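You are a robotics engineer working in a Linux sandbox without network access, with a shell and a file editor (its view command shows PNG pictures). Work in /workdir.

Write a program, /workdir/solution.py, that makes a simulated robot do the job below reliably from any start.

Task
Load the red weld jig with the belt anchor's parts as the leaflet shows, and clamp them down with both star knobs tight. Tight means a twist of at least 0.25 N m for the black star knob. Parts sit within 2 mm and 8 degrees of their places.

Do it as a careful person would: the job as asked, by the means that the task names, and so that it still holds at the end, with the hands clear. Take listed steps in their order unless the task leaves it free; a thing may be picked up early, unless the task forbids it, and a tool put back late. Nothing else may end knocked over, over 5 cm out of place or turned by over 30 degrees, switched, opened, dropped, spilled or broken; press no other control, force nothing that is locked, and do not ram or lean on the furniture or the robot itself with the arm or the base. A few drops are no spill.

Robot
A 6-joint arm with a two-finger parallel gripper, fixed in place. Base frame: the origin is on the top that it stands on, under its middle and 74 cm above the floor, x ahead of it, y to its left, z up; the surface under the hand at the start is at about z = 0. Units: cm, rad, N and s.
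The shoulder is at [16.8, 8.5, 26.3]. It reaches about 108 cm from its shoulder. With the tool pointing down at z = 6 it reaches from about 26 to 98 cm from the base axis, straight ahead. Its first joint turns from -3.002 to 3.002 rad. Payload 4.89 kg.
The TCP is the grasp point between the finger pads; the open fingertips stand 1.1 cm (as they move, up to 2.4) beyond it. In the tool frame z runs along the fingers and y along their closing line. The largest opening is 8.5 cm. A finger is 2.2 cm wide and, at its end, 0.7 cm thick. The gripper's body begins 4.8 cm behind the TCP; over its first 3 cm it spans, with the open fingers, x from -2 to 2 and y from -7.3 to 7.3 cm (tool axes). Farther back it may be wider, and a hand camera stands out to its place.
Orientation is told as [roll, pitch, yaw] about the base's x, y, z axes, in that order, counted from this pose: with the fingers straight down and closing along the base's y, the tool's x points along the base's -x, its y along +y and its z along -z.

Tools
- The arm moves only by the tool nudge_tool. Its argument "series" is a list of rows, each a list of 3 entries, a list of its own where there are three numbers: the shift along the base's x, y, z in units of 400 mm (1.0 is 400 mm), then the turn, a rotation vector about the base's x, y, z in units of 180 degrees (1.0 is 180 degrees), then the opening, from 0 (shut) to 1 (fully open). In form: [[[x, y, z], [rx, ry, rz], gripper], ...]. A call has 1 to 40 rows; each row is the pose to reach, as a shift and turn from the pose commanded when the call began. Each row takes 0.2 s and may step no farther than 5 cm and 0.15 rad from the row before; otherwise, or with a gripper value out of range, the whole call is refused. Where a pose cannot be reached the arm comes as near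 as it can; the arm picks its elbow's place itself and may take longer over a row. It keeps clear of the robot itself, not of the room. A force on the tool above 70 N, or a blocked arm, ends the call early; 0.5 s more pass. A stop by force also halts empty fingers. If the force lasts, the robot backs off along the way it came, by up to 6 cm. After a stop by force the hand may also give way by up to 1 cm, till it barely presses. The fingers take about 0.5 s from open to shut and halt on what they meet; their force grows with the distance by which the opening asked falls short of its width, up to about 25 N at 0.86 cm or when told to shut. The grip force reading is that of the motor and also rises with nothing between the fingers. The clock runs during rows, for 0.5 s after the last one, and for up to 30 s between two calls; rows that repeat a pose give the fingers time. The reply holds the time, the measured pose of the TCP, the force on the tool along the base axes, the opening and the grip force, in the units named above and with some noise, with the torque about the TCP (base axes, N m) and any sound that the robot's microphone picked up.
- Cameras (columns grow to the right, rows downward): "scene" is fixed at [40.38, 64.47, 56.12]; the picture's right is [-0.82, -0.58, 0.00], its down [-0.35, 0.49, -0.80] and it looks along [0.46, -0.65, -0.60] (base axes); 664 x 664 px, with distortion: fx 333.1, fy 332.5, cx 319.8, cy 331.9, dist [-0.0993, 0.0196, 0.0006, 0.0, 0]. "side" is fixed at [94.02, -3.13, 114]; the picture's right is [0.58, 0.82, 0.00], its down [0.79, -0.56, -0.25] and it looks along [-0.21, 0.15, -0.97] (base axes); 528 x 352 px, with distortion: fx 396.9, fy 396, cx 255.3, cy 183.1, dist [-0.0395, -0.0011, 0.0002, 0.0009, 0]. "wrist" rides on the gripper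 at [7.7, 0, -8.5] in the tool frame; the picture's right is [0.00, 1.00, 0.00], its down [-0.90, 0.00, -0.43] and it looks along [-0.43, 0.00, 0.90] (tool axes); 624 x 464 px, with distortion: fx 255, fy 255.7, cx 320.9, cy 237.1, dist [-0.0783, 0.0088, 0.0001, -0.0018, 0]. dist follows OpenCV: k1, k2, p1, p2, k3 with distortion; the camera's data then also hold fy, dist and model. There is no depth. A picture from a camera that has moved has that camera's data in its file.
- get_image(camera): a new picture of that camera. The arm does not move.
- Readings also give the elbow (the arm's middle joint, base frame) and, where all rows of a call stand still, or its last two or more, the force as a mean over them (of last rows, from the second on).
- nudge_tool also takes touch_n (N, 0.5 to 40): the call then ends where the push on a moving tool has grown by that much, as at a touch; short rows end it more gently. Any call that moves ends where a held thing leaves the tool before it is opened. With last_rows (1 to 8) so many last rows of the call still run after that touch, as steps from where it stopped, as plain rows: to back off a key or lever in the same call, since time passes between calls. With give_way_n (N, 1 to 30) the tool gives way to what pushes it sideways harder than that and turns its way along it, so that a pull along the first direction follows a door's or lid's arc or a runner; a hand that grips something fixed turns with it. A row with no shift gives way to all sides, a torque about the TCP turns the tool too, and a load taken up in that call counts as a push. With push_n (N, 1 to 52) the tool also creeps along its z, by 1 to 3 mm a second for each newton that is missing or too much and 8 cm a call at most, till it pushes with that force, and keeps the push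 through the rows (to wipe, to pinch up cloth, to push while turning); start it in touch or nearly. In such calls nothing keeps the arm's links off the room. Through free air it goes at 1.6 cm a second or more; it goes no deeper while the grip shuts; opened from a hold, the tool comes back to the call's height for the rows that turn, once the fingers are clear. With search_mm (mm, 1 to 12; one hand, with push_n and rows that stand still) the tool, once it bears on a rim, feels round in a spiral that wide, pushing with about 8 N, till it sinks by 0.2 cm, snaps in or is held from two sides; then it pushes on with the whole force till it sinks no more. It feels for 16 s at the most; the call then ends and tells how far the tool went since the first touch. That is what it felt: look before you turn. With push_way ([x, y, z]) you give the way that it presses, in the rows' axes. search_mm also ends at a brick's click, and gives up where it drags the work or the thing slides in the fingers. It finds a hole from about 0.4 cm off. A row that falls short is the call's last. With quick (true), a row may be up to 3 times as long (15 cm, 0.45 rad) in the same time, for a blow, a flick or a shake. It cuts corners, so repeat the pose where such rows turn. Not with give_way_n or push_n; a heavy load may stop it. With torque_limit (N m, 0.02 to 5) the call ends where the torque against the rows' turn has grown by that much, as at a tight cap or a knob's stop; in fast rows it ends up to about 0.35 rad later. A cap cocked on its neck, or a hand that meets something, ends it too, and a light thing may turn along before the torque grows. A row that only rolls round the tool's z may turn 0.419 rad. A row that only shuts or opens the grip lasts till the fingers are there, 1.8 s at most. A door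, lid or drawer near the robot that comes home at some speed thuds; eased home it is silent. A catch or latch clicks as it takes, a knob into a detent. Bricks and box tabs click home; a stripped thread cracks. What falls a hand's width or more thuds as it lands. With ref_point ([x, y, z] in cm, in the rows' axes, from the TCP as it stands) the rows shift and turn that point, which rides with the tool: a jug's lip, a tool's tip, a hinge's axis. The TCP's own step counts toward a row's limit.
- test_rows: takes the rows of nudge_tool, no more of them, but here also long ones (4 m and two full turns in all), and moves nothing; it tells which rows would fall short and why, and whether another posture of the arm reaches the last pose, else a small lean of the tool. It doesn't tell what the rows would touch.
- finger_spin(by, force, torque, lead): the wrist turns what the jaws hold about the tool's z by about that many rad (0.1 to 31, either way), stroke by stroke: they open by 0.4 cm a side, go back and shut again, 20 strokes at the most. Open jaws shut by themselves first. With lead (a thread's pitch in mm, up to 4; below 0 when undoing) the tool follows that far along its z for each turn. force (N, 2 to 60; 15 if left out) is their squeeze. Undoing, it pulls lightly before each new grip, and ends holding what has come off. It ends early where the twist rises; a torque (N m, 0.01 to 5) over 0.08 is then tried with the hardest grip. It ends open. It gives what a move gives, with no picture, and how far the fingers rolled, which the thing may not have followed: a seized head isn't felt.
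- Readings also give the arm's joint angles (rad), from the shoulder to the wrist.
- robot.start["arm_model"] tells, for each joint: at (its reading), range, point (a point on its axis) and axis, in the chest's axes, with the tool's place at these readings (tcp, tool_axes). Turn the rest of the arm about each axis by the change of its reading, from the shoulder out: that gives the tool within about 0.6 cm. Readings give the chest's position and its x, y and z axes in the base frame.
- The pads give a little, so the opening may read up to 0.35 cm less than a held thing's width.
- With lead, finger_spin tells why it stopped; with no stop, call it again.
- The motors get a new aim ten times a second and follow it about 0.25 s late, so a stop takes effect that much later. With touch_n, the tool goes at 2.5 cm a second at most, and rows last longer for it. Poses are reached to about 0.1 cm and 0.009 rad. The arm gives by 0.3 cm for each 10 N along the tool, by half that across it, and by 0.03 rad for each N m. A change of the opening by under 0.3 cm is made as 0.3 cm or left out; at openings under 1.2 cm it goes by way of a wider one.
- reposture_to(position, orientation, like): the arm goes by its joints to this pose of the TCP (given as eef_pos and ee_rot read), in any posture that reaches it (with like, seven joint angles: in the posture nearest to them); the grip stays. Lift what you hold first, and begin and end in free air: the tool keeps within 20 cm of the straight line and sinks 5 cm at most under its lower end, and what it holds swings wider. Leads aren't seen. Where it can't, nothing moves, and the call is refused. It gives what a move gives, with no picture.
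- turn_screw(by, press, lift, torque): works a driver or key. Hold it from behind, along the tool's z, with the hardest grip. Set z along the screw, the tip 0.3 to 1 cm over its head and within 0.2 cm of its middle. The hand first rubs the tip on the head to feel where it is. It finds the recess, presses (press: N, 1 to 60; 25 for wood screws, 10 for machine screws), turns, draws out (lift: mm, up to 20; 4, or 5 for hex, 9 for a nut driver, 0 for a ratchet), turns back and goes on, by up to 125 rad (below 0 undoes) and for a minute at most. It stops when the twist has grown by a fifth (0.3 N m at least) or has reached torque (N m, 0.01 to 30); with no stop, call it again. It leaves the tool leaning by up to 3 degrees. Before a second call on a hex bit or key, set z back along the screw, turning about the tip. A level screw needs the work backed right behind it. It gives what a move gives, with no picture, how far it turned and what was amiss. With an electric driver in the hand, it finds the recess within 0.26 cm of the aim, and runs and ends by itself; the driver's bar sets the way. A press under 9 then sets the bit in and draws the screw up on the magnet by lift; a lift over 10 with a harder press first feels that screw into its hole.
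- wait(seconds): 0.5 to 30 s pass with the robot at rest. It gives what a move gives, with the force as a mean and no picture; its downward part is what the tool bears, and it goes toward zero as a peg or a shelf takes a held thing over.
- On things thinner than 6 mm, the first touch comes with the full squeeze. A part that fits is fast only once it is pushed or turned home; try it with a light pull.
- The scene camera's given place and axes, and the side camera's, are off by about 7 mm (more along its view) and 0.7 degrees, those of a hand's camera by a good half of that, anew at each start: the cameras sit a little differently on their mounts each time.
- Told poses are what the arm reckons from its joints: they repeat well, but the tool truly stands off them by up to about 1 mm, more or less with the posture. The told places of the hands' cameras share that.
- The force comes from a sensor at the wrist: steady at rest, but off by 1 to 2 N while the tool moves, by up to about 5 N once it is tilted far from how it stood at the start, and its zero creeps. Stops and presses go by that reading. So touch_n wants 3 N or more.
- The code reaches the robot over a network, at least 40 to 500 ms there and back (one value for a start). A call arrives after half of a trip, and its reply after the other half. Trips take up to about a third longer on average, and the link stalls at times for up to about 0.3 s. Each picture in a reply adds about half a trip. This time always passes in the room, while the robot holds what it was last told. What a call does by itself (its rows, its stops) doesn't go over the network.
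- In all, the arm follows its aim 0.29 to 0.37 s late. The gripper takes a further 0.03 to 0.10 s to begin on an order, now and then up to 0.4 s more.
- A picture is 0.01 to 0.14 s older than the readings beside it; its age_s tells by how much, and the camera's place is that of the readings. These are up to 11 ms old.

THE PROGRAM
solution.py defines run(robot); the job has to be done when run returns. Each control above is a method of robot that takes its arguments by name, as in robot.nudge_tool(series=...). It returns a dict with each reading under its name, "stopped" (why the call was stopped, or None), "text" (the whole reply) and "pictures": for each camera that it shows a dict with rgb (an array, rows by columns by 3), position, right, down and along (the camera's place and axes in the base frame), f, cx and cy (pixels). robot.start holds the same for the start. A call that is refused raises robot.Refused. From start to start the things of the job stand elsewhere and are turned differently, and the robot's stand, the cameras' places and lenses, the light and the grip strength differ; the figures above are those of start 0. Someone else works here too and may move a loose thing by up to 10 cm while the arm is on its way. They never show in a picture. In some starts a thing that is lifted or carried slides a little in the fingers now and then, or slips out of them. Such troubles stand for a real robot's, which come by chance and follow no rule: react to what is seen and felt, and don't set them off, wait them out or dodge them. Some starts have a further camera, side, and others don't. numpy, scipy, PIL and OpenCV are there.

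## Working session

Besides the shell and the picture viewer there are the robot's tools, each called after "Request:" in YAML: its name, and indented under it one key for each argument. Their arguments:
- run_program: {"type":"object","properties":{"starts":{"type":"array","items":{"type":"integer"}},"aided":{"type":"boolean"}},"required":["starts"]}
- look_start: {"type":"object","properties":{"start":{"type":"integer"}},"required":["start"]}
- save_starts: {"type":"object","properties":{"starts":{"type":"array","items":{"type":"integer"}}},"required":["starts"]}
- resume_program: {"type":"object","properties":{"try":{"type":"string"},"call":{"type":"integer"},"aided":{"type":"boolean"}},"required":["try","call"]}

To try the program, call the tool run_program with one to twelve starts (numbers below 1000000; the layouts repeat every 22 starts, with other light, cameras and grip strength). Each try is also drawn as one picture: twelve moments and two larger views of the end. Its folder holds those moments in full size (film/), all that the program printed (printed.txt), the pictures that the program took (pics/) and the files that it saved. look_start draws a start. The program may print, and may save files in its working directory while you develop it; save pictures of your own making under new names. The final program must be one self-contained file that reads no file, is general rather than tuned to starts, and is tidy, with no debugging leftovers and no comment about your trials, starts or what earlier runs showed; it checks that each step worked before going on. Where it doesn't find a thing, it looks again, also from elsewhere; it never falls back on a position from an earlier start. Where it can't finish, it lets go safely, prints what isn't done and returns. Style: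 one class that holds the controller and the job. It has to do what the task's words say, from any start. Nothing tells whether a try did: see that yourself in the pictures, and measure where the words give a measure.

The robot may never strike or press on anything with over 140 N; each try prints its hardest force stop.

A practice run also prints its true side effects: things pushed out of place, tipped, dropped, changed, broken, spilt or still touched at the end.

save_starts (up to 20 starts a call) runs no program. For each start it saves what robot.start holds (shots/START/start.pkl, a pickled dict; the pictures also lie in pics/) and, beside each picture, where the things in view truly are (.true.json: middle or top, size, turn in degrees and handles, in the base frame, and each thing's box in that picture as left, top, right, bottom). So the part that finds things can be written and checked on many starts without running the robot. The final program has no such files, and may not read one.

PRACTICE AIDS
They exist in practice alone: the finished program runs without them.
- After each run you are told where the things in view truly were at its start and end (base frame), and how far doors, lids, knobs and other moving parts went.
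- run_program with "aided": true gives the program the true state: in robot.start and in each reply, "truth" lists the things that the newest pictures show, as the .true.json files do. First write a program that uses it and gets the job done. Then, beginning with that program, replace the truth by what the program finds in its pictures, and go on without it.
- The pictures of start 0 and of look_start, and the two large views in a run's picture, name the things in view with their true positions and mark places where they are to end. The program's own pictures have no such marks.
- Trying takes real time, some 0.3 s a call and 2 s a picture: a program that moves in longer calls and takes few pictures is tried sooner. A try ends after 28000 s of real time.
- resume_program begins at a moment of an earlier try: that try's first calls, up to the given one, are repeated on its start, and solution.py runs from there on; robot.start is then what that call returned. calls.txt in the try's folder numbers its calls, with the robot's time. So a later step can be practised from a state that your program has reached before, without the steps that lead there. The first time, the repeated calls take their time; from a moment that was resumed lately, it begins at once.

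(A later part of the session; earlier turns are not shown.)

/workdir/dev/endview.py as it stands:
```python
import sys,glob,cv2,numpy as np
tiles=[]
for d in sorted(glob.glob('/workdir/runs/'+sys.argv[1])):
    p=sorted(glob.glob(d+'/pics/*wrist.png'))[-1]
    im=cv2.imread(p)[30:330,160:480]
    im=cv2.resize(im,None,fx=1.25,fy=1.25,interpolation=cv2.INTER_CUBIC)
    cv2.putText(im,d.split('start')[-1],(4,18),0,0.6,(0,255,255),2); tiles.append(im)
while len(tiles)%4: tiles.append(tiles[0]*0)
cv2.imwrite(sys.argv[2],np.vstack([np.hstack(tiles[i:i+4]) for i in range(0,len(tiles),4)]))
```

Request:
run_program:
  starts: [155,157,158,163,166,169,170,171,172,173,174,175]

```text
start 155: the program ran to its end; ended at 1202 s after 395 calls; force stops 0; side effects: none; picture: runs/053_start155/film.png
truly, at the start (base frame, cm): long channel middle [63.4, 1.5, 1.4], turned 40.0 degrees; deep doubler middle [21.4, 7.0, 2.1], turned -25.0 degrees; shallow closing plate middle [62.9, 45.1, 0.7], turned -97.0 degrees; copper backing block middle [31.0, 12.4, 0.7], turned -119.0 degrees; black bulkhead middle [50.0, -12.3, 2.0], turned -117.0 degrees; gold angle bracket middle [31.1, -3.2, 2.0], turned -13.0 degrees; crush tube middle [19.0, -4.6, 2.0], turned -116.0 degrees; square weld nut middle [33.1, -12.6, 0.5], turned 132.0 degrees; square weld nut middle [45.5, -23.0, 0.5], turned -168.0 degrees; yellow strap clamp middle [22.7, -19.6, 0.7], turned -176.0 degrees; copper backing block middle [69.2, 36.5, 0.7], turned 57.0 degrees; black bulkhead middle [43.1, 24.9, 2.0], turned 44.0 degrees; gold angle bracket middle [79.8, 36.4, 2.0], turned 168.0 degrees; crush tube middle [78.0, 22.8, 2.0], turned -153.0 degrees; square weld nut middle [71.0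, 23.4, 0.5], turned -104.0 degrees; square weld nut middle [49.7, 35.2, 0.5], turned -108.0 degrees
truly, at the end (base frame, cm): long channel middle [49.9, 13.7, 4.5], turned 45.0 degrees; deep doubler middle [49.9, 13.7, 5.4], turned 45.0 degrees; shallow closing plate middle [49.9, 13.7, 8.3], turned 45.0 degrees; copper backing block middle [43.2, 7.2, 2.3], turned -135.0 degrees; black bulkhead middle [55.3, 19.2, 5.3], turned 135.0 degrees; gold angle bracket middle [41.4, 12.4, 5.0], turned -135.0 degrees; crush tube middle [51.7, 15.6, 5.6], turned -114.0 degrees; square weld nut middle [51.0, 22.6, 3.7], turned 135.0 degrees; square weld nut middle [41.9, 5.9, 3.8], turned -135.0 degrees; yellow strap clamp middle [60.4, 16.6, 6.5], turned 45.0 degrees; copper backing block middle [56.5, 20.4, 2.3], turned 45.0 degrees; black bulkhead middle [44.6, 8.4, 5.3], turned -45.0 degrees; gold angle bracket middle [51.2, 22.2, 5.0], turned -135.0 degrees; crush tube middle [48.0, 12.0, 5.6], turned -114.0 degrees; square weld nut middle [57.8, 21.7, 3.8], turned -45.0 degrees; square weld nut middle [41.1, 12.7, 3.7], turned 45.0 degrees
Trying again, as the bulkhead slipped from the fingers.
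Trying again, as the bulkhead needs another grip.
Trying again, as the bulkhead needs another grip.
Trying again, as the nut slipped from the fingers.
Trying again, as the nut needs another grip.

start 157: the program ran to its end; ended at 1182 s after 359 calls; force stops 0; side effects: none; picture: runs/053_start157/film.png
truly, at the start (base frame, cm): long channel middle [77.4, 14.4, 1.4], turned -133.0 degrees; deep doubler middle [47.6, -2.9, 2.1], turned -18.0 degrees; shallow closing plate middle [70.8, 39.9, 0.7], turned 147.0 degrees; copper backing block middle [40.1, 8.1, 0.7], turned -86.0 degrees; black bulkhead middle [45.3, 19.6, 2.0], turned -155.0 degrees; gold angle bracket middle [29.1, 8.7, 2.0], turned -64.0 degrees; crush tube middle [55.0, 31.4, 2.0], turned -161.0 degrees; square weld nut middle [36.1, -4.2, 0.4], turned 62.0 degrees; square weld nut middle [46.4, 12.6, 0.4], turned -33.0 degrees; yellow strap clamp middle [57.2, -11.9, 0.7], turned -141.0 degrees; copper backing block middle [84.2, 40.8, 0.7], turned 133.0 degrees; black bulkhead middle [96.0, 32.5, 2.0], turned -17.0 degrees; gold angle bracket middle [93.5, 42.3, 2.0], turned -60.0 degrees; crush tube middle [82.2, 7.7, 2.0], turned 69.0 degrees; square weld nut middle [102.3, 42.1, 0.4], turned 55.0 degrees; square weld nut middle [59.8, 34.7, 0.4], turned 55.0 degrees
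truly, at the end (base frame, cm): long channel middle [64.1, 20.8, 4.4], turned -135.0 degrees; deep doubler middle [64.1, 20.8, 5.4], turned 45.0 degrees; shallow closing plate middle [64.1, 20.8, 8.3], turned 45.0 degrees; copper backing block middle [57.4, 14.1, 2.3], turned 45.0 degrees; black bulkhead middle [58.7, 15.4, 5.3], turned -45.0 degrees; gold angle bracket middle [55.5, 19.4, 5.0], turned -135.0 degrees; crush tube middle [62.2, 19.0, 5.5], turned -110.0 degrees; square weld nut middle [55.3, 19.7, 3.7], turned 45.0 degrees; square weld nut middle [56.0, 12.9, 3.8], turned -135.0 degrees; yellow strap clamp middle [61.2, 10.3, 6.5], turned 45.0 degrees; copper backing block middle [70.7, 27.5, 2.3], turned 45.0 degrees; black bulkhead middle [69.5, 26.2, 5.3], turned 136.0 degrees; gold angle bracket middle [65.5, 29.3, 5.0], turned -135.0 degrees; crush tube middle [65.8, 22.6, 5.5], turned 111.0 degrees; square weld nut middle [65.1, 29.5, 3.7], turned 45.0 degrees; square weld nut middle [71.9, 28.7, 3.8], turned 45.0 degrees
Trying again, as the bracket needs another grip.
Trying again, as the nut needs another grip.

start 158: the program ran to its end; ended at 1182 s after 393 calls; force stops 0; side effects: none; picture: runs/053_start158/film.png
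truly, at the start (base frame, cm): long channel middle [74.1, -16.4, 1.4], turned 138.0 degrees; deep doubler middle [99.7, -45.7, 2.1], turned 94.0 degrees; shallow closing plate middle [24.5, -21.6, 0.8], turned 38.0 degrees; copper backing block middle [93.1, -33.0, 0.7], turned 31.0 degrees; black bulkhead middle [72.6, -47.1, 2.0], turned -120.0 degrees; gold angle bracket middle [79.8, -54.8, 2.0], turned -49.0 degrees; crush tube middle [77.3, -9.7, 2.0], turned -5.0 degrees; square weld nut middle [68.6, -43.5, 0.5], turned -98.0 degrees; square weld nut middle [73.4, -59.7, 0.5], turned -141.0 degrees; yellow strap clamp middle [80.8, -38.3, 0.7], turned -116.0 degrees; copper backing block middle [54.7, 8.1, 0.7], turned -47.0 degrees; black bulkhead middle [44.8, -3.0, 2.0], turned 148.0 degrees; gold angle bracket middle [39.3, -10.4, 2.0], turned -141.0 degrees; crush tube middle [36.4, 11.0, 2.0], turned 150.0 degrees; square weld nut middle [29.4, -4.7, 0.5], turned 25.0 degrees; square weld nut middle [42.6, -16.6, 0.5], turned -88.0 degrees
truly, at the end (base frame, cm): long channel middle [60.4, -24.4, 4.5], turned -45.0 degrees; deep doubler middle [60.4, -24.3, 5.4], turned -45.0 degrees; shallow closing plate middle [60.5, -24.3, 8.3], turned 135.0 degrees; copper backing block middle [67.1, -31.0, 2.3], turned 135.0 degrees; black bulkhead middle [65.9, -29.7, 5.3], turned 45.0 degrees; gold angle bracket middle [51.9, -23.0, 5.0], turned -45.0 degrees; crush tube middle [62.3, -26.3, 5.6], turned 133.0 degrees; square weld nut middle [68.4, -32.3, 3.8], turned -45.0 degrees; square weld nut middle [51.8, -23.3, 3.7], turned -45.0 degrees; yellow strap clamp middle [71.0, -27.2, 6.5], turned 135.0 degrees; copper backing block middle [53.8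, -17.7, 2.3], turned -45.0 degrees; black bulkhead middle [55.1, -19.0, 5.3], turned -135.0 degrees; gold angle bracket middle [61.8, -32.9, 5.0], turned -45.0 degrees; crush tube middle [58.6, -22.6, 5.6], turned -69.0 degrees; square weld nut middle [61.6, -33.2, 3.7], turned 135.0 degrees; square weld nut middle [52.5, -16.5, 3.8], turned 45.0 degrees
Trying again, as the bracket needs another grip.
Trying again, as the doubler needs another grip.
Trying again, as the nut needs another grip.
Trying again, as the nut needs another grip.
Trying again, as things round the plate have moved.
Trying again, as the knob needs another grip.

start 163: the program ran to its end; ended at 1145 s after 377 calls; force stops 0; side effects: none; picture: runs/053_start163/film.png
truly, at the start (base frame, cm): long channel middle [64.2, -42.2, 1.4], turned 7.0 degrees; deep doubler middle [37.9, -14.7, 2.1], turned -17.0 degrees; shallow closing plate middle [86.0, -19.2, 0.8], turned -106.0 degrees; copper backing block middle [20.9, -16.0, 0.7], turned -132.0 degrees; black bulkhead middle [40.8, -31.9, 2.0], turned -147.0 degrees; gold angle bracket middle [33.2, -26.7, 2.0], turned 42.0 degrees; crush tube middle [44.9, -44.8, 2.0], turned -168.0 degrees; square weld nut middle [47.6, -12.7, 0.5], turned -15.0 degrees; square weld nut middle [22.5, -23.7, 0.5], turned -112.0 degrees; yellow strap clamp middle [22.5, -37.2, 0.7], turned -172.0 degrees; copper backing block middle [61.1, -12.4, 0.7], turned -3.0 degrees; black bulkhead middle [93.4, -37.5, 2.0], turned -22.0 degrees; gold angle bracket middle [100.3, -21.6, 2.0], turned -53.0 degrees; crush tube middle [70.8, -11.6, 2.0], turned -20.0 degrees; square weld nut middle [90.1, -46.9, 0.5], turned 157.0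 degrees; square weld nut middle [92.6, -22.3, 0.5], turned 61.0 degrees
truly, at the end (base frame, cm): long channel middle [60.0, -25.5, 4.5], turned 0.0 degrees; deep doubler middle [60.0, -25.6, 5.4], turned 0.0 degrees; shallow closing plate middle [60.0, -25.5, 8.3], turned -180.0 degrees; copper backing block middle [69.4, -25.5, 2.3], turned 0.0 degrees; black bulkhead middle [52.4, -25.6, 5.3], turned -90.0 degrees; gold angle bracket middle [53.0, -20.5, 5.0], turned -180.0 degrees; crush tube middle [62.6, -25.5, 5.6], turned -156.0 degrees; square weld nut middle [48.8, -25.5, 3.8], turned 180.0 degrees; square weld nut middle [53.0, -20.1, 3.7], turned 0.0 degrees; yellow strap clamp middle [50.5, -31.0, 6.5], turned 0.0 degrees; copper backing block middle [50.6, -25.5, 2.3], turned 0.0 degrees; black bulkhead middle [67.6, -25.6, 5.3], turned 90.0 degrees; gold angle bracket middle [67.0, -20.5, 5.0], turned 180.0 degrees; crush tube middle [57.4, -25.5, 5.6], turned -22.0 degrees; square weld nut middle [67.0, -20.1, 3.7], turned 91.0 degrees; square weld nut middle [71.2, -25.5, 3.8], turned 0.0 degrees
Trying again, as the bracket needs another grip.
Trying again, as the doubler slipped from the fingers.

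start 166: the program ran to its end; ended at 1111 s after 371 calls; force stops 0; side effects: none; picture: runs/053_start166/film.png
truly, at the start (base frame, cm): long channel middle [71.9, 11.3, 1.4], turned 48.0 degrees; deep doubler middle [43.6, 24.4, 2.1], turned 49.0 degrees; shallow closing plate middle [76.2, 71.5, 0.7], turned -22.0 degrees; copper backing block middle [27.2, 18.0, 0.7], turned -108.0 degrees; black bulkhead middle [56.0, -1.5, 2.0], turned 43.0 degrees; gold angle bracket middle [36.2, 5.5, 2.0], turned 91.0 degrees; crush tube middle [31.6, -6.0, 2.0], turned -16.0 degrees; square weld nut middle [47.7, 1.9, 0.5], turned -144.0 degrees; square weld nut middle [60.7, -4.1, 0.5], turned -91.0 degrees; yellow strap clamp middle [40.1, -13.2, 0.7], turned 76.0 degrees; copper backing block middle [52.0, 33.2, 0.7], turned 33.0 degrees; black bulkhead middle [79.9, 44.7, 2.0], turned 31.0 degrees; gold angle bracket middle [72.9, 49.5, 2.0], turned -15.0 degrees; crush tube middle [59.4, 41.7, 2.0], turned -170.0 degrees; square weld nut middle [82.2, 54.9, 0.5], turned -139.0 degrees; square weld nut middle [88.6, 39.5, 0.5], turned -11.0 degrees
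truly, at the end (base frame, cm): long channel middle [60.5, 24.4, 4.4], turned 45.0 degrees; deep doubler middle [60.5, 24.4, 5.4], turned 45.0 degrees; shallow closing plate middle [60.5, 24.4, 8.3], turned -135.0 degrees; copper backing block middle [67.1, 31.0, 2.3], turned -135.0 degrees; black bulkhead middle [55.1, 19.0, 5.3], turned -45.0 degrees; gold angle bracket middle [61.8, 32.9, 5.0], turned -135.0 degrees; crush tube middle [62.3, 26.2, 5.6], turned 177.0 degrees; square weld nut middle [52.5, 16.5, 3.8], turned -135.0 degrees; square weld nut middle [51.7, 23.3, 3.7], turned -45.0 degrees; yellow strap clamp middle [57.6, 14.0, 6.5], turned 45.0 degrees; copper backing block middle [53.8, 17.7, 2.3], turned -135.0 degrees; black bulkhead middle [65.8, 29.7, 5.3], turned 135.0 degrees; gold angle bracket middle [51.9, 23.0, 5.0], turned -135.0 degrees; crush tube middle [58.6, 22.5, 5.6], turned -128.0 degrees; square weld nut middle [61.5, 33.2, 3.7], turned -45.0 degrees; square weld nut middle [68.3, 32.3, 3.8], turned 45.0 degrees
Trying again, as the block needs another grip.
Trying again, as the fingers did not close on the block.
Trying again, as the plate needs another grip.
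Trying again, as the knob needs another grip.

start 169: the program ran to its end; ended at 1215 s after 349 calls; force stops 0; side effects: none; picture: runs/053_start169/film.png
truly, at the start (base frame, cm): long channel middle [60.6, -42.4, 1.4], turned 0.0 degrees; deep doubler middle [35.0, 0.3, 2.1], turned -108.0 degrees; shallow closing plate middle [96.0, -11.6, 0.8], turned -136.0 degrees; copper backing block middle [30.1, -31.2, 0.7], turned 166.0 degrees; black bulkhead middle [39.5, -42.2, 2.0], turned -63.0 degrees; gold angle bracket middle [32.1, -18.6, 2.0], turned -72.0 degrees; crush tube middle [41.8, -28.2, 2.0], turned 70.0 degrees; square weld nut middle [23.3, -34.6, 0.5], turned -19.0 degrees; square weld nut middle [43.0, -16.4, 0.5], turned 133.0 degrees; yellow strap clamp middle [59.4, -48.4, 0.7], turned -89.0 degrees; copper backing block middle [91.5, -32.9, 0.7], turned -136.0 degrees; black bulkhead middle [92.0, -24.5, 2.0], turned -4.0 degrees; gold angle bracket middle [103.5, -28.0, 2.0], turned 23.0 degrees; crush tube middle [100.4, -20.7, 2.0], turned 42.0 degrees; square weld nut middle [67.2, -15.4, 0.5], turned -149.0 degrees; square weld nut middle [95.2, -42.1, 0.5], turned 92.0 degrees
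truly, at the end (base frame, cm): long channel middle [60.0, -25.6, 4.5], turned 0.0 degrees; deep doubler middle [60.0, -25.6, 5.4], turned 0.0 degrees; shallow closing plate middle [60.0, -25.6, 8.3], turned -180.0 degrees; copper backing block middle [50.6, -25.5, 2.3], turned -180.0 degrees; black bulkhead middle [52.4, -25.6, 5.3], turned -90.0 degrees; gold angle bracket middle [53.0, -20.5, 5.0], turned -180.0 degrees; crush tube middle [57.4, -25.5, 5.6], turned 23.0 degrees; square weld nut middle [53.0, -20.1, 3.7], turned 0.0 degrees; square weld nut middle [48.8, -25.5, 3.8], turned 90.0 degrees; yellow strap clamp middle [50.6, -30.9, 6.5], turned 0.0 degrees; copper backing block middle [69.4, -25.5, 2.3], turned 0.0 degrees; black bulkhead middle [67.6, -25.5, 5.3], turned 90.0 degrees; gold angle bracket middle [67.0, -20.5, 5.0], turned -180.0 degrees; crush tube middle [62.6, -25.5, 5.6], turned -54.0 degrees; square weld nut middle [67.0, -20.1, 3.7], turned 179.0 degrees; square weld nut middle [71.2, -25.5, 3.8], turned 180.0 degrees
Trying again, as the nut needs another grip.
Trying again, as the knob needs another grip.

start 170: the program ran to its end; ended at 1193 s after 362 calls; force stops 0; side effects: none; picture: runs/053_start170/film.png
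truly, at the start (base frame, cm): long channel middle [69.3, 3.7, 1.4], turned 35.0 degrees; deep doubler middle [22.1, -7.2, 2.1], turned -54.0 degrees; shallow closing plate middle [66.2, 40.9, 0.8], turned 37.0 degrees; copper backing block middle [43.4, 0.1, 0.7], turned 104.0 degrees; black bulkhead middle [52.4, -5.7, 2.0], turned -74.0 degrees; gold angle bracket middle [18.6, 13.9, 2.0], turned -121.0 degrees; crush tube middle [44.9, 21.7, 2.0], turned -122.0 degrees; square weld nut middle [57.5, -14.6, 0.5], turned -50.0 degrees; square weld nut middle [46.1, -22.7, 0.5], turned 85.0 degrees; yellow strap clamp middle [47.7, -16.2, 0.7], turned -121.0 degrees; copper backing block middle [76.9, 35.4, 0.7], turned 53.0 degrees; black bulkhead middle [84.4, 15.2, 2.0], turned 118.0 degrees; gold angle bracket middle [73.8, 48.3, 2.0], turned -146.0 degrees; crush tube middle [85.9, 24.6, 2.0], turned 116.0 degrees; square weld nut middle [91.2, 23.9, 0.5], turned 148.0 degrees; square weld nut middle [92.5, 44.3, 0.5], turned -88.0 degrees
truly, at the end (base frame, cm): long channel middle [60.4, 17.3, 4.5], turned 45.0 degrees; deep doubler middle [60.4, 17.3, 5.5], turned 45.0 degrees; shallow closing plate middle [60.4, 17.3, 8.3], turned 45.0 degrees; copper backing block middle [53.8, 10.6, 2.3], turned -135.0 degrees; black bulkhead middle [55.1, 11.9, 5.3], turned -45.0 degrees; gold angle bracket middle [61.8, 25.8, 5.0], turned -135.0 degrees; crush tube middle [58.6, 15.5, 5.6], turned -66.0 degrees; square weld nut middle [52.5, 9.5, 3.8], turned -45.0 degrees; square weld nut middle [51.7, 16.2, 3.7], turned 135.0 degrees; yellow strap clamp middle [57.6, 6.8, 6.5], turned 45.0 degrees; copper backing block middle [67.1, 23.9, 2.3], turned -135.0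 degrees; black bulkhead middle [65.8, 22.7, 5.3], turned 135.0 degrees; gold angle bracket middle [51.9, 15.9, 5.0], turned -135.0 degrees; crush tube middle [62.2, 19.2, 5.6], turned 159.0 degrees; square weld nut middle [68.3, 25.3, 3.8], turned 135.0 degrees; square weld nut middle [61.6, 26.1, 3.7], turned -45.0 degrees
Trying again, as the bracket needs another grip.
Trying again, as things round the nut have moved.
Trying again, as the nut needs another grip.
Trying again, as the knob needs another grip.

start 171: the program ran to its end; ended at 1268 s after 404 calls; force stops 0; side effects: none; picture: runs/053_start171/film.png
truly, at the start (base frame, cm): long channel middle [72.3, -12.6, 1.4], turned 136.0 degrees; deep doubler middle [73.8, -49.1, 2.1], turned 124.0 degrees; shallow closing plate middle [36.6, -15.1, 0.8], turned 112.0 degrees; copper backing block middle [77.6, -35.8, 0.7], turned -24.0 degrees; black bulkhead middle [93.2, -34.2, 2.0], turned 73.0 degrees; gold angle bracket middle [101.1, -38.9, 2.0], turned -175.0 degrees; crush tube middle [82.4, -40.7, 2.0], turned -73.0 degrees; square weld nut middle [78.3, -9.9, 0.5], turned -82.0 degrees; square weld nut middle [78.5, -57.2, 0.5], turned -69.0 degrees; yellow strap clamp middle [87.4, -47.0, 0.7], turned -140.0 degrees; copper backing block middle [20.7, -20.0, 0.7], turned 121.0 degrees; black bulkhead middle [36.0, 7.1, 2.0], turned -96.0 degrees; gold angle bracket middle [34.2, -1.5, 2.0], turned 5.0 degrees; crush tube middle [56.7, -3.3, 2.0], turned -53.0 degrees; square weld nut middle [59.8, 3.5, 0.5], turned -44.0 degrees; square weld nut middle [44.9, -11.3, 0.5], turned -17.0 degrees
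truly, at the end (base frame, cm): long channel middle [60.5, -24.4, 4.5], turned -45.0 degrees; deep doubler middle [60.5, -24.4, 5.4], turned -45.0 degrees; shallow closing plate middle [60.5, -24.4, 8.3], turned -45.0 degrees; copper backing block middle [67.1, -31.0, 2.3], turned -45.0 degrees; black bulkhead middle [55.1, -19.0, 5.3], turned -135.0 degrees; gold angle bracket middle [51.9, -23.0, 5.0], turned -45.0 degrees; crush tube middle [58.6, -22.6, 5.6], turned 66.0 degrees; square weld nut middle [68.4, -32.4, 3.8], turned 45.0 degrees; square weld nut middle [61.6, -33.2, 3.7], turned -135.0 degrees; yellow strap clamp middle [70.9, -27.3, 6.5], turned 135.0 degrees; copper backing block middle [53.8, -17.8, 2.3], turned 135.0 degrees; black bulkhead middle [65.9, -29.7, 5.3], turned 45.0 degrees; gold angle bracket middle [61.9, -32.9, 5.0], turned -45.0 degrees; crush tube middle [62.3, -26.2, 5.6], turned 77.0 degrees; square weld nut middle [52.6, -16.5, 3.8], turned 45.0 degrees; square weld nut middle [51.7, -23.3, 3.7], turned 135.0 degrees
Trying again, as the block needs another grip.
Trying again, as the block slipped from the fingers.
Trying again, as the bulkhead needs another grip.
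Trying again, as the nut slipped from the fingers.
Trying again, as things round the nut have moved.
Trying again, as the nut needs another grip.
Trying again, as the plate slipped from the fingers.

start 172: the program ran to its end; ended at 1377 s after 416 calls; force stops 0; side effects: none; picture: runs/053_start172/film.png
truly, at the start (base frame, cm): long channel middle [50.3, -32.6, 1.4], turned -9.0 degrees; deep doubler middle [25.8, -20.7, 2.1], turned 20.0 degrees; shallow closing plate middle [95.6, 0.1, 0.8], turned -161.0 degrees; copper backing block middle [31.9, -35.8, 0.7], turned 5.0 degrees; black bulkhead middle [29.6, -28.9, 2.0], turned -85.0 degrees; gold angle bracket middle [28.9, -7.0, 2.0], turned 50.0 degrees; crush tube middle [56.9, -5.1, 2.0], turned -143.0 degrees; square weld nut middle [36.2, -4.6, 0.5], turned -66.0 degrees; square weld nut middle [42.0, 0.8, 0.5], turned 3.0 degrees; yellow strap clamp middle [17.0, -6.7, 0.7], turned -88.0 degrees; copper backing block middle [85.3, -22.5, 0.7], turned 127.0 degrees; black bulkhead middle [80.2, -9.0, 2.0], turned 135.0 degrees; gold angle bracket middle [103.5, -18.2, 2.0], turned 59.0 degrees; crush tube middle [98.6, -29.0, 2.0], turned 70.0 degrees; square weld nut middle [100.5, -8.2, 0.5], turned -24.0 degrees; square weld nut middle [66.7, -1.2, 0.5], turned 168.0 degrees
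truly, at the end (base frame, cm): long channel middle [60.0, -15.6, 4.5], turned 180.0 degrees; deep doubler middle [60.0, -15.6, 5.4], turned 0.0 degrees; shallow closing plate middle [60.0, -15.6, 8.3], turned 180.0 degrees; copper backing block middle [50.6, -15.5, 2.3], turned -180.0 degrees; black bulkhead middle [52.4, -15.6, 5.3], turned -90.0 degrees; gold angle bracket middle [53.0, -10.5, 5.0], turned -180.0 degrees; crush tube middle [57.4, -15.5, 5.6], turned -147.0 degrees; square weld nut middle [53.0, -10.1, 3.7], turned -90.0 degrees; square weld nut middle [48.8, -15.5, 3.8], turned -180.0 degrees; yellow strap clamp middle [69.4, -20.9, 6.5], turned 0.0 degrees; copper backing block middle [69.4, -15.5, 2.3], turned 0.0 degrees; black bulkhead middle [67.6, -15.5, 5.3], turned 90.0 degrees; gold angle bracket middle [67.0, -10.5, 5.0], turned 180.0 degrees; crush tube middle [62.6, -15.5, 5.6], turned 41.0 degrees; square weld nut middle [67.0, -10.1, 3.7], turned 89.0 degrees; square weld nut middle [71.2, -15.5, 3.8], turned 180.0 degrees
Trying again, as the bracket slipped from the fingers.
Trying again, as the bracket needs another grip.
Trying again, as things round the bracket have moved.
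Trying again, as the bracket needs another grip.
Trying again, as the fingers did not close on the bulkhead.
Trying again, as the strap slipped from the fingers.
Trying again, as the knob needs another grip.

start 173: the program ran to its end; ended at 1372 s after 453 calls; force stops 0; side effects: none; picture: runs/053_start173/film.png
truly, at the start (base frame, cm): long channel middle [73.4, 5.3, 1.4], turned 48.0 degrees; deep doubler middle [48.6, -14.4, 2.1], turned -111.0 degrees; shallow closing plate middle [76.3, 45.5, 0.8], turned 176.0 degrees; copper backing block middle [45.1, -1.5, 0.7], turned -38.0 degrees; black bulkhead middle [41.6, -23.0, 2.0], turned -15.0 degrees; gold angle bracket middle [31.3, -15.1, 2.0], turned -62.0 degrees; crush tube middle [59.5, -3.1, 2.0], turned 49.0 degrees; square weld nut middle [60.0, -10.8, 0.5], turned -151.0 degrees; square weld nut middle [41.3, -5.9, 0.5], turned 160.0 degrees; yellow strap clamp middle [55.8, -6.1, 0.7], turned -135.0 degrees; copper backing block middle [99.3, 31.9, 0.7], turned -159.0 degrees; black bulkhead middle [70.6, 59.9, 2.0], turned -29.0 degrees; gold angle bracket middle [85.9, 36.8, 2.0], turned -122.0 degrees; crush tube middle [69.6, 34.9, 2.0], turned 70.0 degrees; square weld nut middle [93.1, 38.2, 0.5], turned -18.0 degrees; square weld nut middle [98.0, 40.2, 0.5], turned -56.0 degrees
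truly, at the end (base frame, cm): long channel middle [60.5, 17.3, 4.5], turned 45.0 degrees; deep doubler middle [60.5, 17.3, 5.4], turned 45.0 degrees; shallow closing plate middle [60.5, 17.3, 8.3], turned 45.0 degrees; copper backing block middle [53.8, 10.7, 2.3], turned -135.0 degrees; black bulkhead middle [55.1, 11.9, 5.3], turned -45.0 degrees; gold angle bracket middle [61.9, 25.8, 5.0], turned -135.0 degrees; crush tube middle [58.6, 15.5, 5.6], turned 93.0 degrees; square weld nut middle [61.6, 26.1, 3.7], turned 45.0 degrees; square weld nut middle [52.5, 9.4, 3.8], turned 135.0 degrees; yellow strap clamp middle [57.7, 6.8, 6.5], turned 45.0 degrees; copper backing block middle [67.1, 24.0, 2.3], turned 44.0 degrees; black bulkhead middle [65.9, 22.7, 5.3], turned 135.0 degrees; gold angle bracket middle [51.9, 15.9, 5.0], turned -135.0 degrees; crush tube middle [62.3, 19.1, 5.6], turned 112.0 degrees; square weld nut middle [68.4, 25.3, 3.8], turned 135.0 degrees; square weld nut middle [51.8, 16.2, 3.7], turned -135.0 degrees
Trying again, as the fingers did not close on the block.
Trying again, as the leaflet stood in the way.
Trying again, as the bracket slipped from the fingers.
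Trying again, as the nut slipped from the fingers.
Trying again, as the nut is not where it was.
Trying again, as the nut needs another grip.
Trying again, as the nut needs another grip.
Trying again, as the knob needs another grip.
Trying again, as the knob needs another grip.

start 174: the program ran to its end; ended at 1371 s after 406 calls; force stops 0; side effects: none; picture: runs/053_start174/film.png
truly, at the start (base frame, cm): long channel middle [75.1, 9.5, 1.4], turned 50.0 degrees; deep doubler middle [38.8, 5.1, 2.1], turned 60.0 degrees; shallow closing plate middle [68.5, 49.5, 0.8], turned 111.0 degrees; copper backing block middle [44.1, -19.8, 0.7], turned -74.0 degrees; black bulkhead middle [46.3, -9.7, 2.0], turned -18.0 degrees; gold angle bracket middle [31.5, -18.2, 2.0], turned -51.0 degrees; crush tube middle [25.0, -3.2, 2.0], turned -116.0 degrees; square weld nut middle [53.0, -3.1, 0.5], turned 122.0 degrees; square weld nut middle [33.8, -6.1, 0.5], turned 94.0 degrees; yellow strap clamp middle [45.9, 20.0, 0.7], turned 142.0 degrees; copper backing block middle [65.3, 37.7, 0.7], turned -116.0 degrees; black bulkhead middle [94.2, 38.7, 2.0], turned 74.0 degrees; gold angle bracket middle [76.5, 56.1, 2.0], turned -162.0 degrees; crush tube middle [77.8, 33.8, 2.0], turned 100.0 degrees; square weld nut middle [96.6, 49.3, 0.5], turned -164.0 degrees; square weld nut middle [103.6, 33.2, 0.5], turned -12.0 degrees
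truly, at the end (base frame, cm): long channel middle [60.5, 17.2, 4.5], turned 45.0 degrees; deep doubler middle [60.5, 17.2, 5.4], turned 45.0 degrees; shallow closing plate middle [60.5, 17.3, 8.3], turned -136.0 degrees; copper backing block middle [67.1, 23.9, 2.3], turned 45.0 degrees; black bulkhead middle [55.2, 11.9, 5.3], turned -45.0 degrees; gold angle bracket middle [52.0, 15.9, 5.0], turned -135.0 degrees; crush tube middle [62.3, 19.1, 5.6], turned 52.0 degrees; square weld nut middle [52.5, 9.4, 3.8], turned 134.0 degrees; square weld nut middle [51.7, 16.2, 3.7], turned 45.0 degrees; yellow strap clamp middle [57.6, 6.9, 6.5], turned 45.0 degrees; copper backing block middle [53.8, 10.6, 2.3], turned 45.0 degrees; black bulkhead middle [65.8, 22.6, 5.3], turned 135.0 degrees; gold angle bracket middle [61.8, 25.8, 5.0], turned -135.0 degrees; crush tube middle [58.6, 15.4, 5.6], turned 158.0 degrees; square weld nut middle [68.4, 25.2, 3.8], turned -45.0 degrees; square weld nut middle [61.6, 26.1, 3.7], turned -136.0 degrees
Trying again, as the bulkhead needs another grip.
Trying again, as the leaflet stood in the way.
Trying again, as the fingers did not close on the bulkhead.
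Trying again, as the bulkhead needs another grip.
Trying again, as the bulkhead needs another grip.
Trying again, as the nut needs another grip.

start 175: the program ran to its end; ended at 1183 s after 396 calls; force stops 0; side effects: none; picture: runs/053_start175/film.png
truly, at the start (base frame, cm): long channel middle [45.5, -53.1, 1.4], turned 95.0 degrees; deep doubler middle [19.7, -73.5, 2.1], turned -64.0 degrees; shallow closing plate middle [21.1, -31.5, 0.8], turned 76.0 degrees; copper backing block middle [46.5, -94.0, 0.7], turned -126.0 degrees; black bulkhead middle [23.7, -88.2, 2.0], turned 7.0 degrees; gold angle bracket middle [27.1, -95.6, 2.0], turned 155.0 degrees; crush tube middle [43.0, -76.0, 2.0], turned -40.0 degrees; square weld nut middle [52.9, -60.8, 0.5], turned -154.0 degrees; square weld nut middle [16.5, -88.3, 0.5], turned -79.0 degrees; yellow strap clamp middle [50.7, -72.7, 0.7], turned 30.0 degrees; copper backing block middle [36.2, -35.8, 0.7], turned -146.0 degrees; black bulkhead middle [43.8, -14.6, 2.0], turned -87.0 degrees; gold angle bracket middle [30.8, -10.9, 2.0], turned -80.0 degrees; crush tube middle [14.9, -23.2, 2.0], turned -59.0 degrees; square weld nut middle [10.1, -22.7, 0.5], turned 59.0 degrees; square weld nut middle [41.2, -22.1, 0.5], turned -31.0 degrees
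truly, at the end (base frame, cm): long channel middle [30.5, -55.0, 4.5], turned -90.0 degrees; deep doubler middle [30.5, -55.0, 5.4], turned 90.0 degrees; shallow closing plate middle [30.6, -55.0, 8.3], turned -90.0 degrees; copper backing block middle [30.5, -45.6, 2.3], turned 91.0 degrees; black bulkhead middle [30.5, -62.6, 5.3], turned 0.0 degrees; gold angle bracket middle [25.4, -48.0, 5.0], turned -90.0 degrees; crush tube middle [30.5, -57.6, 5.6], turned 49.0 degrees; square weld nut middle [30.5, -66.1, 3.8], turned -90.0 degrees; square weld nut middle [25.1, -62.0, 3.7], turned 90.0 degrees; yellow strap clamp middle [36.0, -64.4, 6.5], turned 90.0 degrees; copper backing block middle [30.6, -64.4, 2.3], turned 90.0 degrees; black bulkhead middle [30.5, -47.4, 5.3], turned -180.0 degrees; gold angle bracket middle [25.5, -62.0, 5.0], turned -90.0 degrees; crush tube middle [30.5, -52.4, 5.6], turned 21.0 degrees; square weld nut middle [25.1, -48.0, 3.7], turned 90.0 degrees; square weld nut middle [30.6, -43.8, 3.8], turned 0.0 degrees
Trying again, as the fingers did not close on the block.
Trying again, as the bracket needs another grip.
Trying again, as the bracket slipped from the fingers.
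Trying again, as the tube needs another grip.
Trying again, as the nut needs another grip.
```

```bash
cd /workdir; cmp solution.py dev/final_053.py && echo same; wc -l solution.py; python3 dev/endview.py '053_*' v/end053.png; ls -la v/end053.png
```

```text
same
2036 solution.py
-rw-r--r-- 1 agent agent 2613844 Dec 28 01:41 v/end053.png
```

View /workdir/v/end053.png

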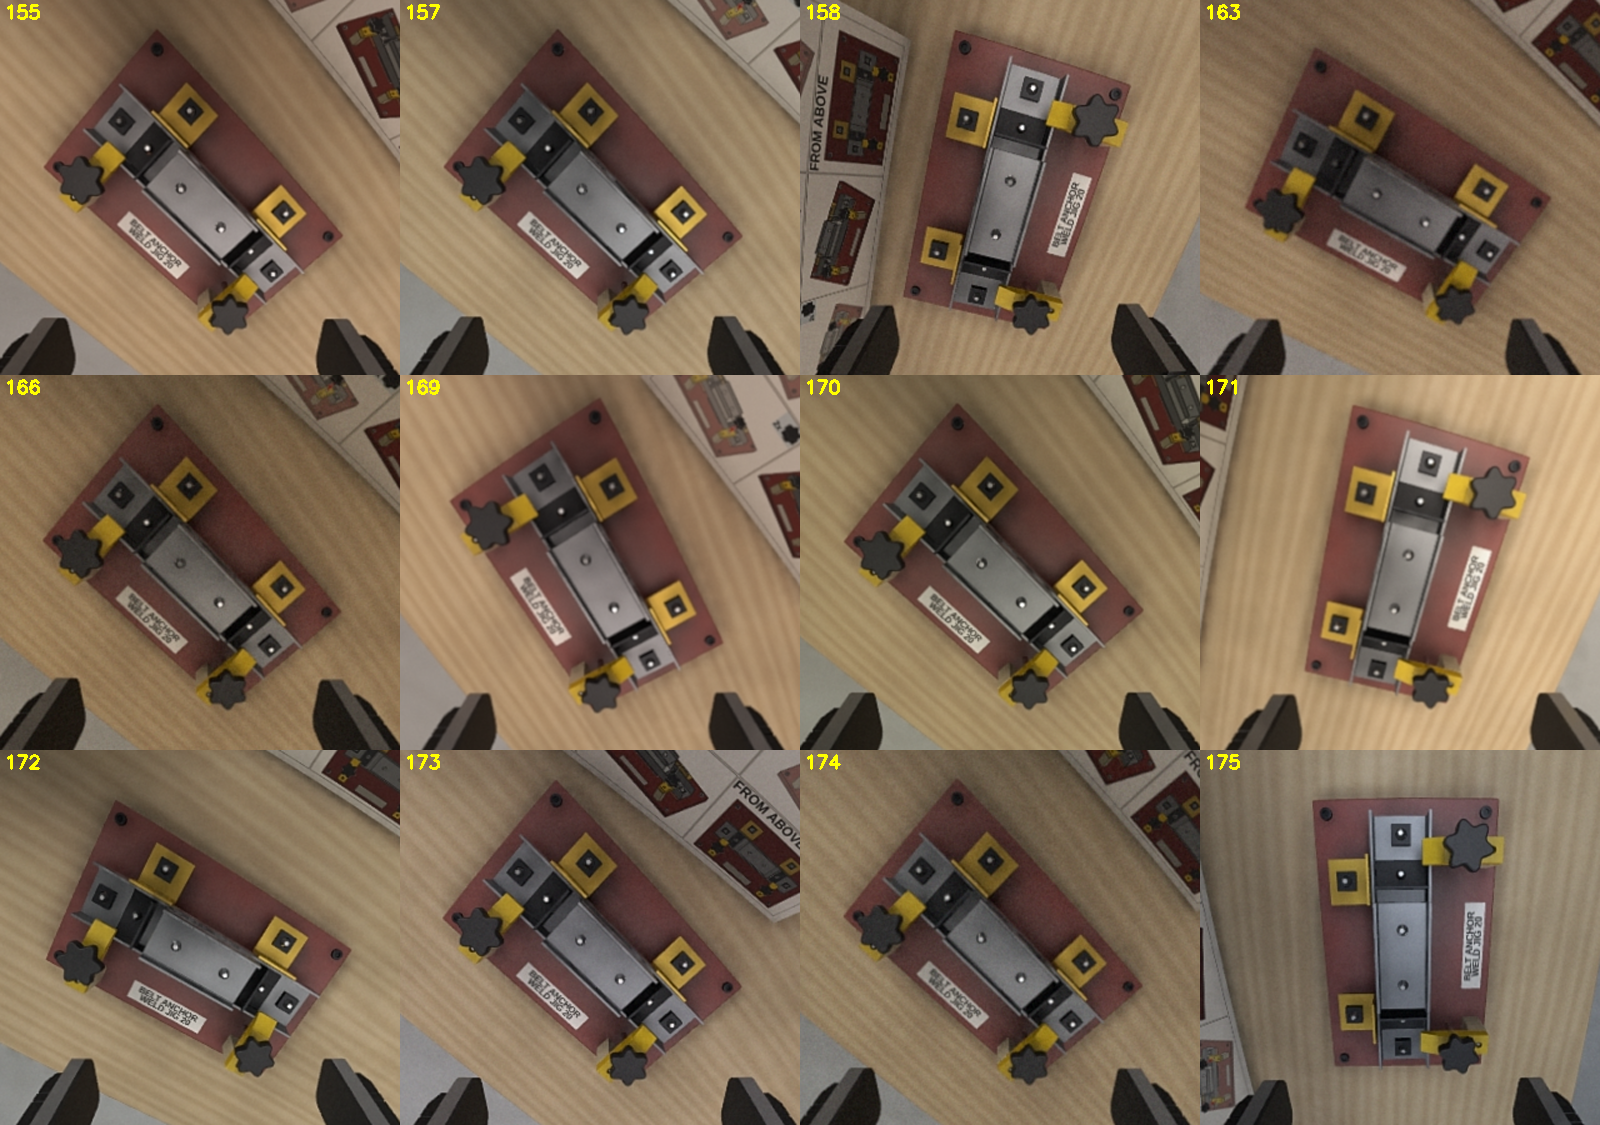

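```bash
cd /workdir; ls -d tries/053* 2>/dev/null || ls | head -50; cat dev/endview.py
```

```text
__pycache__
dev
pics
runs
shots
solution.py
start0
v
import sys,glob,cv2,numpy as np
tiles=[]
for d in sorted(glob.glob('/workdir/runs/'+sys.argv[1])):
    p=sorted(glob.glob(d+'/pics/*wrist.png'))[-1]
    im=cv2.imread(p)[30:330,160:480]
    im=cv2.resize(im,None,fx=1.25,fy=1.25,interpolation=cv2.INTER_CUBIC)
    cv2.putText(im,d.split('start')[-1],(4,18),0,0.6,(0,255,255),2); tiles.append(im)
while len(tiles)%4: tiles.append(tiles[0]*0)
cv2.imwrite(sys.argv[2],np.vstack([np.hstack(tiles[i:i+4]) for i in range(0,len(tiles),4)]))
```

```bash
cd /workdir; for d in runs/053_*; do echo "== $d"; cat $d/printed.txt | cut -c1-200; done; echo; grep -n -i -E "start [0-9]|trial|debug|earlier run|open\(|imwrite|pickle|truth|TODO" solution.py; grep -n -E "^(class|def|import|from) " solution.py
```

```text
== runs/053_start155
Trying again, as the bulkhead slipped from the fingers.
Trying again, as the bulkhead needs another grip.
Trying again, as the bulkhead needs another grip.
Trying again, as the nut slipped from the fingers.
Trying again, as the nut needs another grip.
== runs/053_start157
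Trying again, as the bracket needs another grip.
Trying again, as the nut needs another grip.
== runs/053_start158
Trying again, as the bracket needs another grip.
Trying again, as the doubler needs another grip.
Trying again, as the nut needs another grip.
Trying again, as the nut needs another grip.
Trying again, as things round the plate have moved.
Trying again, as the knob needs another grip.
== runs/053_start163
Trying again, as the bracket needs another grip.
Trying again, as the doubler slipped from the fingers.
== runs/053_start166
Trying again, as the block needs another grip.
Trying again, as the fingers did not close on the block.
Trying again, as the plate needs another grip.
Trying again, as the knob needs another grip.
== runs/053_start169
Trying again, as the nut needs another grip.
Trying again, as the knob needs another grip.
== runs/053_start170
Trying again, as the bracket needs another grip.
Trying again, as things round the nut have moved.
Trying again, as the nut needs another grip.
Trying again, as the knob needs another grip.
== runs/053_start171
Trying again, as the block needs another grip.
Trying again, as the block slipped from the fingers.
Trying again, as the bulkhead needs another grip.
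Trying again, as the nut slipped from the fingers.
Trying again, as things round the nut have moved.
Trying again, as the nut needs another grip.
Trying again, as the plate slipped from the fingers.
== runs/053_start172
Trying again, as the bracket slipped from the fingers.
Trying again, as the bracket needs another grip.
Trying again, as things round the bracket have moved.
Trying again, as the bracket needs another grip.
Trying again, as the fingers did not close on the bulkhead.
Trying again, as the strap slipped from the fingers.
Trying again, as the knob needs another grip.
== runs/053_start173
Trying again, as the fingers did not close on the block.
Trying again, as the leaflet stood in the way.
Trying again, as the bracket slipped from the fingers.
Trying again, as the nut slipped from the fingers.
Trying again, as the nut is not where it was.
Trying again, as the nut needs another grip.
Trying again, as the nut needs another grip.
Trying again, as the knob needs another grip.
Trying again, as the knob needs another grip.
== runs/053_start174
Trying again, as the bulkhead needs another grip.
Trying again, as the leaflet stood in the way.
Trying again, as the fingers did not close on the bulkhead.
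Trying again, as the bulkhead needs another grip.
Trying again, as the bulkhead needs another grip.
Trying again, as the nut needs another grip.
== runs/053_start175
Trying again, as the fingers did not close on the block.
Trying again, as the bracket needs another grip.
Trying again, as the bracket slipped from the fingers.
Trying again, as the tube needs another grip.
Trying again, as the nut needs another grip.

2:from contextlib import suppress
3:from functools import lru_cache
4:from itertools import compress, islice, product
5:from types import SimpleNamespace as Record
7:import cv2
8:import numpy as np
9:from numpy.linalg import inv, norm
10:from scipy.spatial.distance import cdist
11:from scipy.spatial.transform import Rotation
20:def pose(x=0.0, y=0.0, z=0.0, yaw=0.0):
25:def twist(vector):
33:def tilt(about_x=0.0, about_y=0.0):
37:def rotation_vector(frame):
41:def apply(frame, points):
45:def shifted(frame, shift):
49:def moved(frame, vector, pivot):
54:def yaw_of(frame):
58:def separation(one, other):
63:def unit(vectors):
67:def loft(first, second):
86:def prism(outline, z0, z1):
90:def bar(profile, x0, x1):
94:def box(x0, x1, y0, y1, z0, z1):
98:def rod(x, y, radius, z0, z1, top_radius=None, sides=16):
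104:def stack_planes(solids):
110:def distance(planes, points):
117:def hidden(planes, points, eye):
130:def shape(solids, holes=(), step=0.3):
178:def pin(x, y, z0, z1, radius=0.45):
182:def jig_shape():
194:def channel_shape(length, width, height, holes):
201:def angle_shape(width, back, front):
207:def knob_shape():
262:def pinch(line, middle, width, depths=(2.2,), slides=(), skew=0.0, cost=0.0):
272:def heading(yaw):
276:def channel_pinches(width, height, depths, slides):
282:def angle_pinches(width, back, front, depths):
318:def grounded(kind, place):
324:def lying(kind, down):
331:def rests(kind):
338:def turns_to_right(kind, place):
342:def levelled(kind, place, down):
348:def is_perched(kind, place):
366:def arm_axes(turn):
370:def arm_chain(joints):
386:def joints_for(tool, limited=True):
409:def arm_spheres(joints):
421:def fingertip(gap):
427:def hand_shape(gap):
449:def camera_pose(picture):
457:def make_view(picture, tool, mount, gap):
479:def project(view, points):
484:def pixels(view, points):
488:def on_plane(view, uv, height):
497:def sample(image, uv):
506:def fill(canvas, uv, value):
511:def outline(view, solids, relative):
525:def visible_edges(view, body, relative, covers=()):
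545:def match_edges(view, body, relative, index, reach):
566:def fit_edges(views, body, relatives, spread, reaches, covers=()):
600:def fit_place(views, body, place, reaches=(4, 3, 2, 2, 1.5, 1.5), covers=(), spread=(1, 1, 0.3)):
613:def wood_tint(view):
622:def find_jig(view, tint):
641:def calibrate(views, mount, jig):
654:def find_leaflet(view, near, tint):
671:def ramp(values, low, high):
675:def silhouette(view, body, place):
679:def grown(mask, width):
683:def read_bench(view, tint, jig, fixtures):
719:def coloured(kind, place):
727:def best_overlays(view, kind, rest, evidence, blob):
759:def propose(view, kinds, taken, toppled):
784:def in_sight(view, body, place, taken):
790:def likeness(view, kind, place, taken):
801:def covered_by(view, parts):
808:def same_place(kind, one, other, slack=0.7):
815:def overlap(one, other):
822:def hole_evidence(views, body, place):
834:def examine(views, taken, kind, place):
857:def find_parts(views, wanted, known, toppled):
875:def is_gone(view, part, others):
883:def fit_hold(view, mount, grip):
915:def fit_seat(view, kind, place, covers):
929:def strange_edges(view, covers):
944:def blurred(edges, width):
949:def sketch(kind):
964:def sketch_scores(view, edges, kind, turns, spots):
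978:def likely_spots(views, edges, kind, around):
992:def likely_poses(views, edges, kind, spot):
1011:def find_fallen(views, kind, around, covers):
1040:def obstacle(body, place):
1046:def clearance(one, others, enough):
1058:def hand_at(tool, gap):
1062:def ball_distance(thing, centres):
1072:def leeway(tool, room, things=()):
1090:def is_free(tool, gap, room, things, held=None, margin=1.2):
1100:def straight(start, goal, step=3.0):
1107:def swing(start, goal):
1116:def beeline(start, goal):
1123:def raised(tool, height, outward=0.0):
1128:def straight_wrist(tool):
1134:def way_up(start, room):
1143:def ways(start, goal, loaded):
1159:def route(start, goal, gap, room, things, held):
1169:def leaning_pad(width, depth, lean):
1178:def grips(kind, place):
1202:def contact_area(grip):
1210:def way_down(grip, place):
1230:def way_out(grip, part, room, things):
1259:def lifting_path(grip, tool, jig, room, things):
1268:def way_in(grip, target, room, things):
1292:def seating_pose(kind, target, room, things):
1300:def free_grip(part, tool, itself, near):
1321:def fishing_grip(part, room, things):
1343:def choose_grip(part, target, room, things):
1366:def make_room(jig=None, leaflet=None, slack=0.0):
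1374:def descent(kind, place):
1385:def parking_spots(grip, origin, jig, room, things):
1411:def settled(kind, place):
1418:def choose_parking(grip, origin, target, jig, room, things):
1429:def swept(start, goal, things):
1436:def leaflet_places(leaflet, jig, tools, things, slack):
1450:def plan_carry(start, goal, jig, margin):
1485:class Trouble(Exception):
1489:class Setback(Trouble):
1493:class JigLoader:
2035:def run(robot):
```

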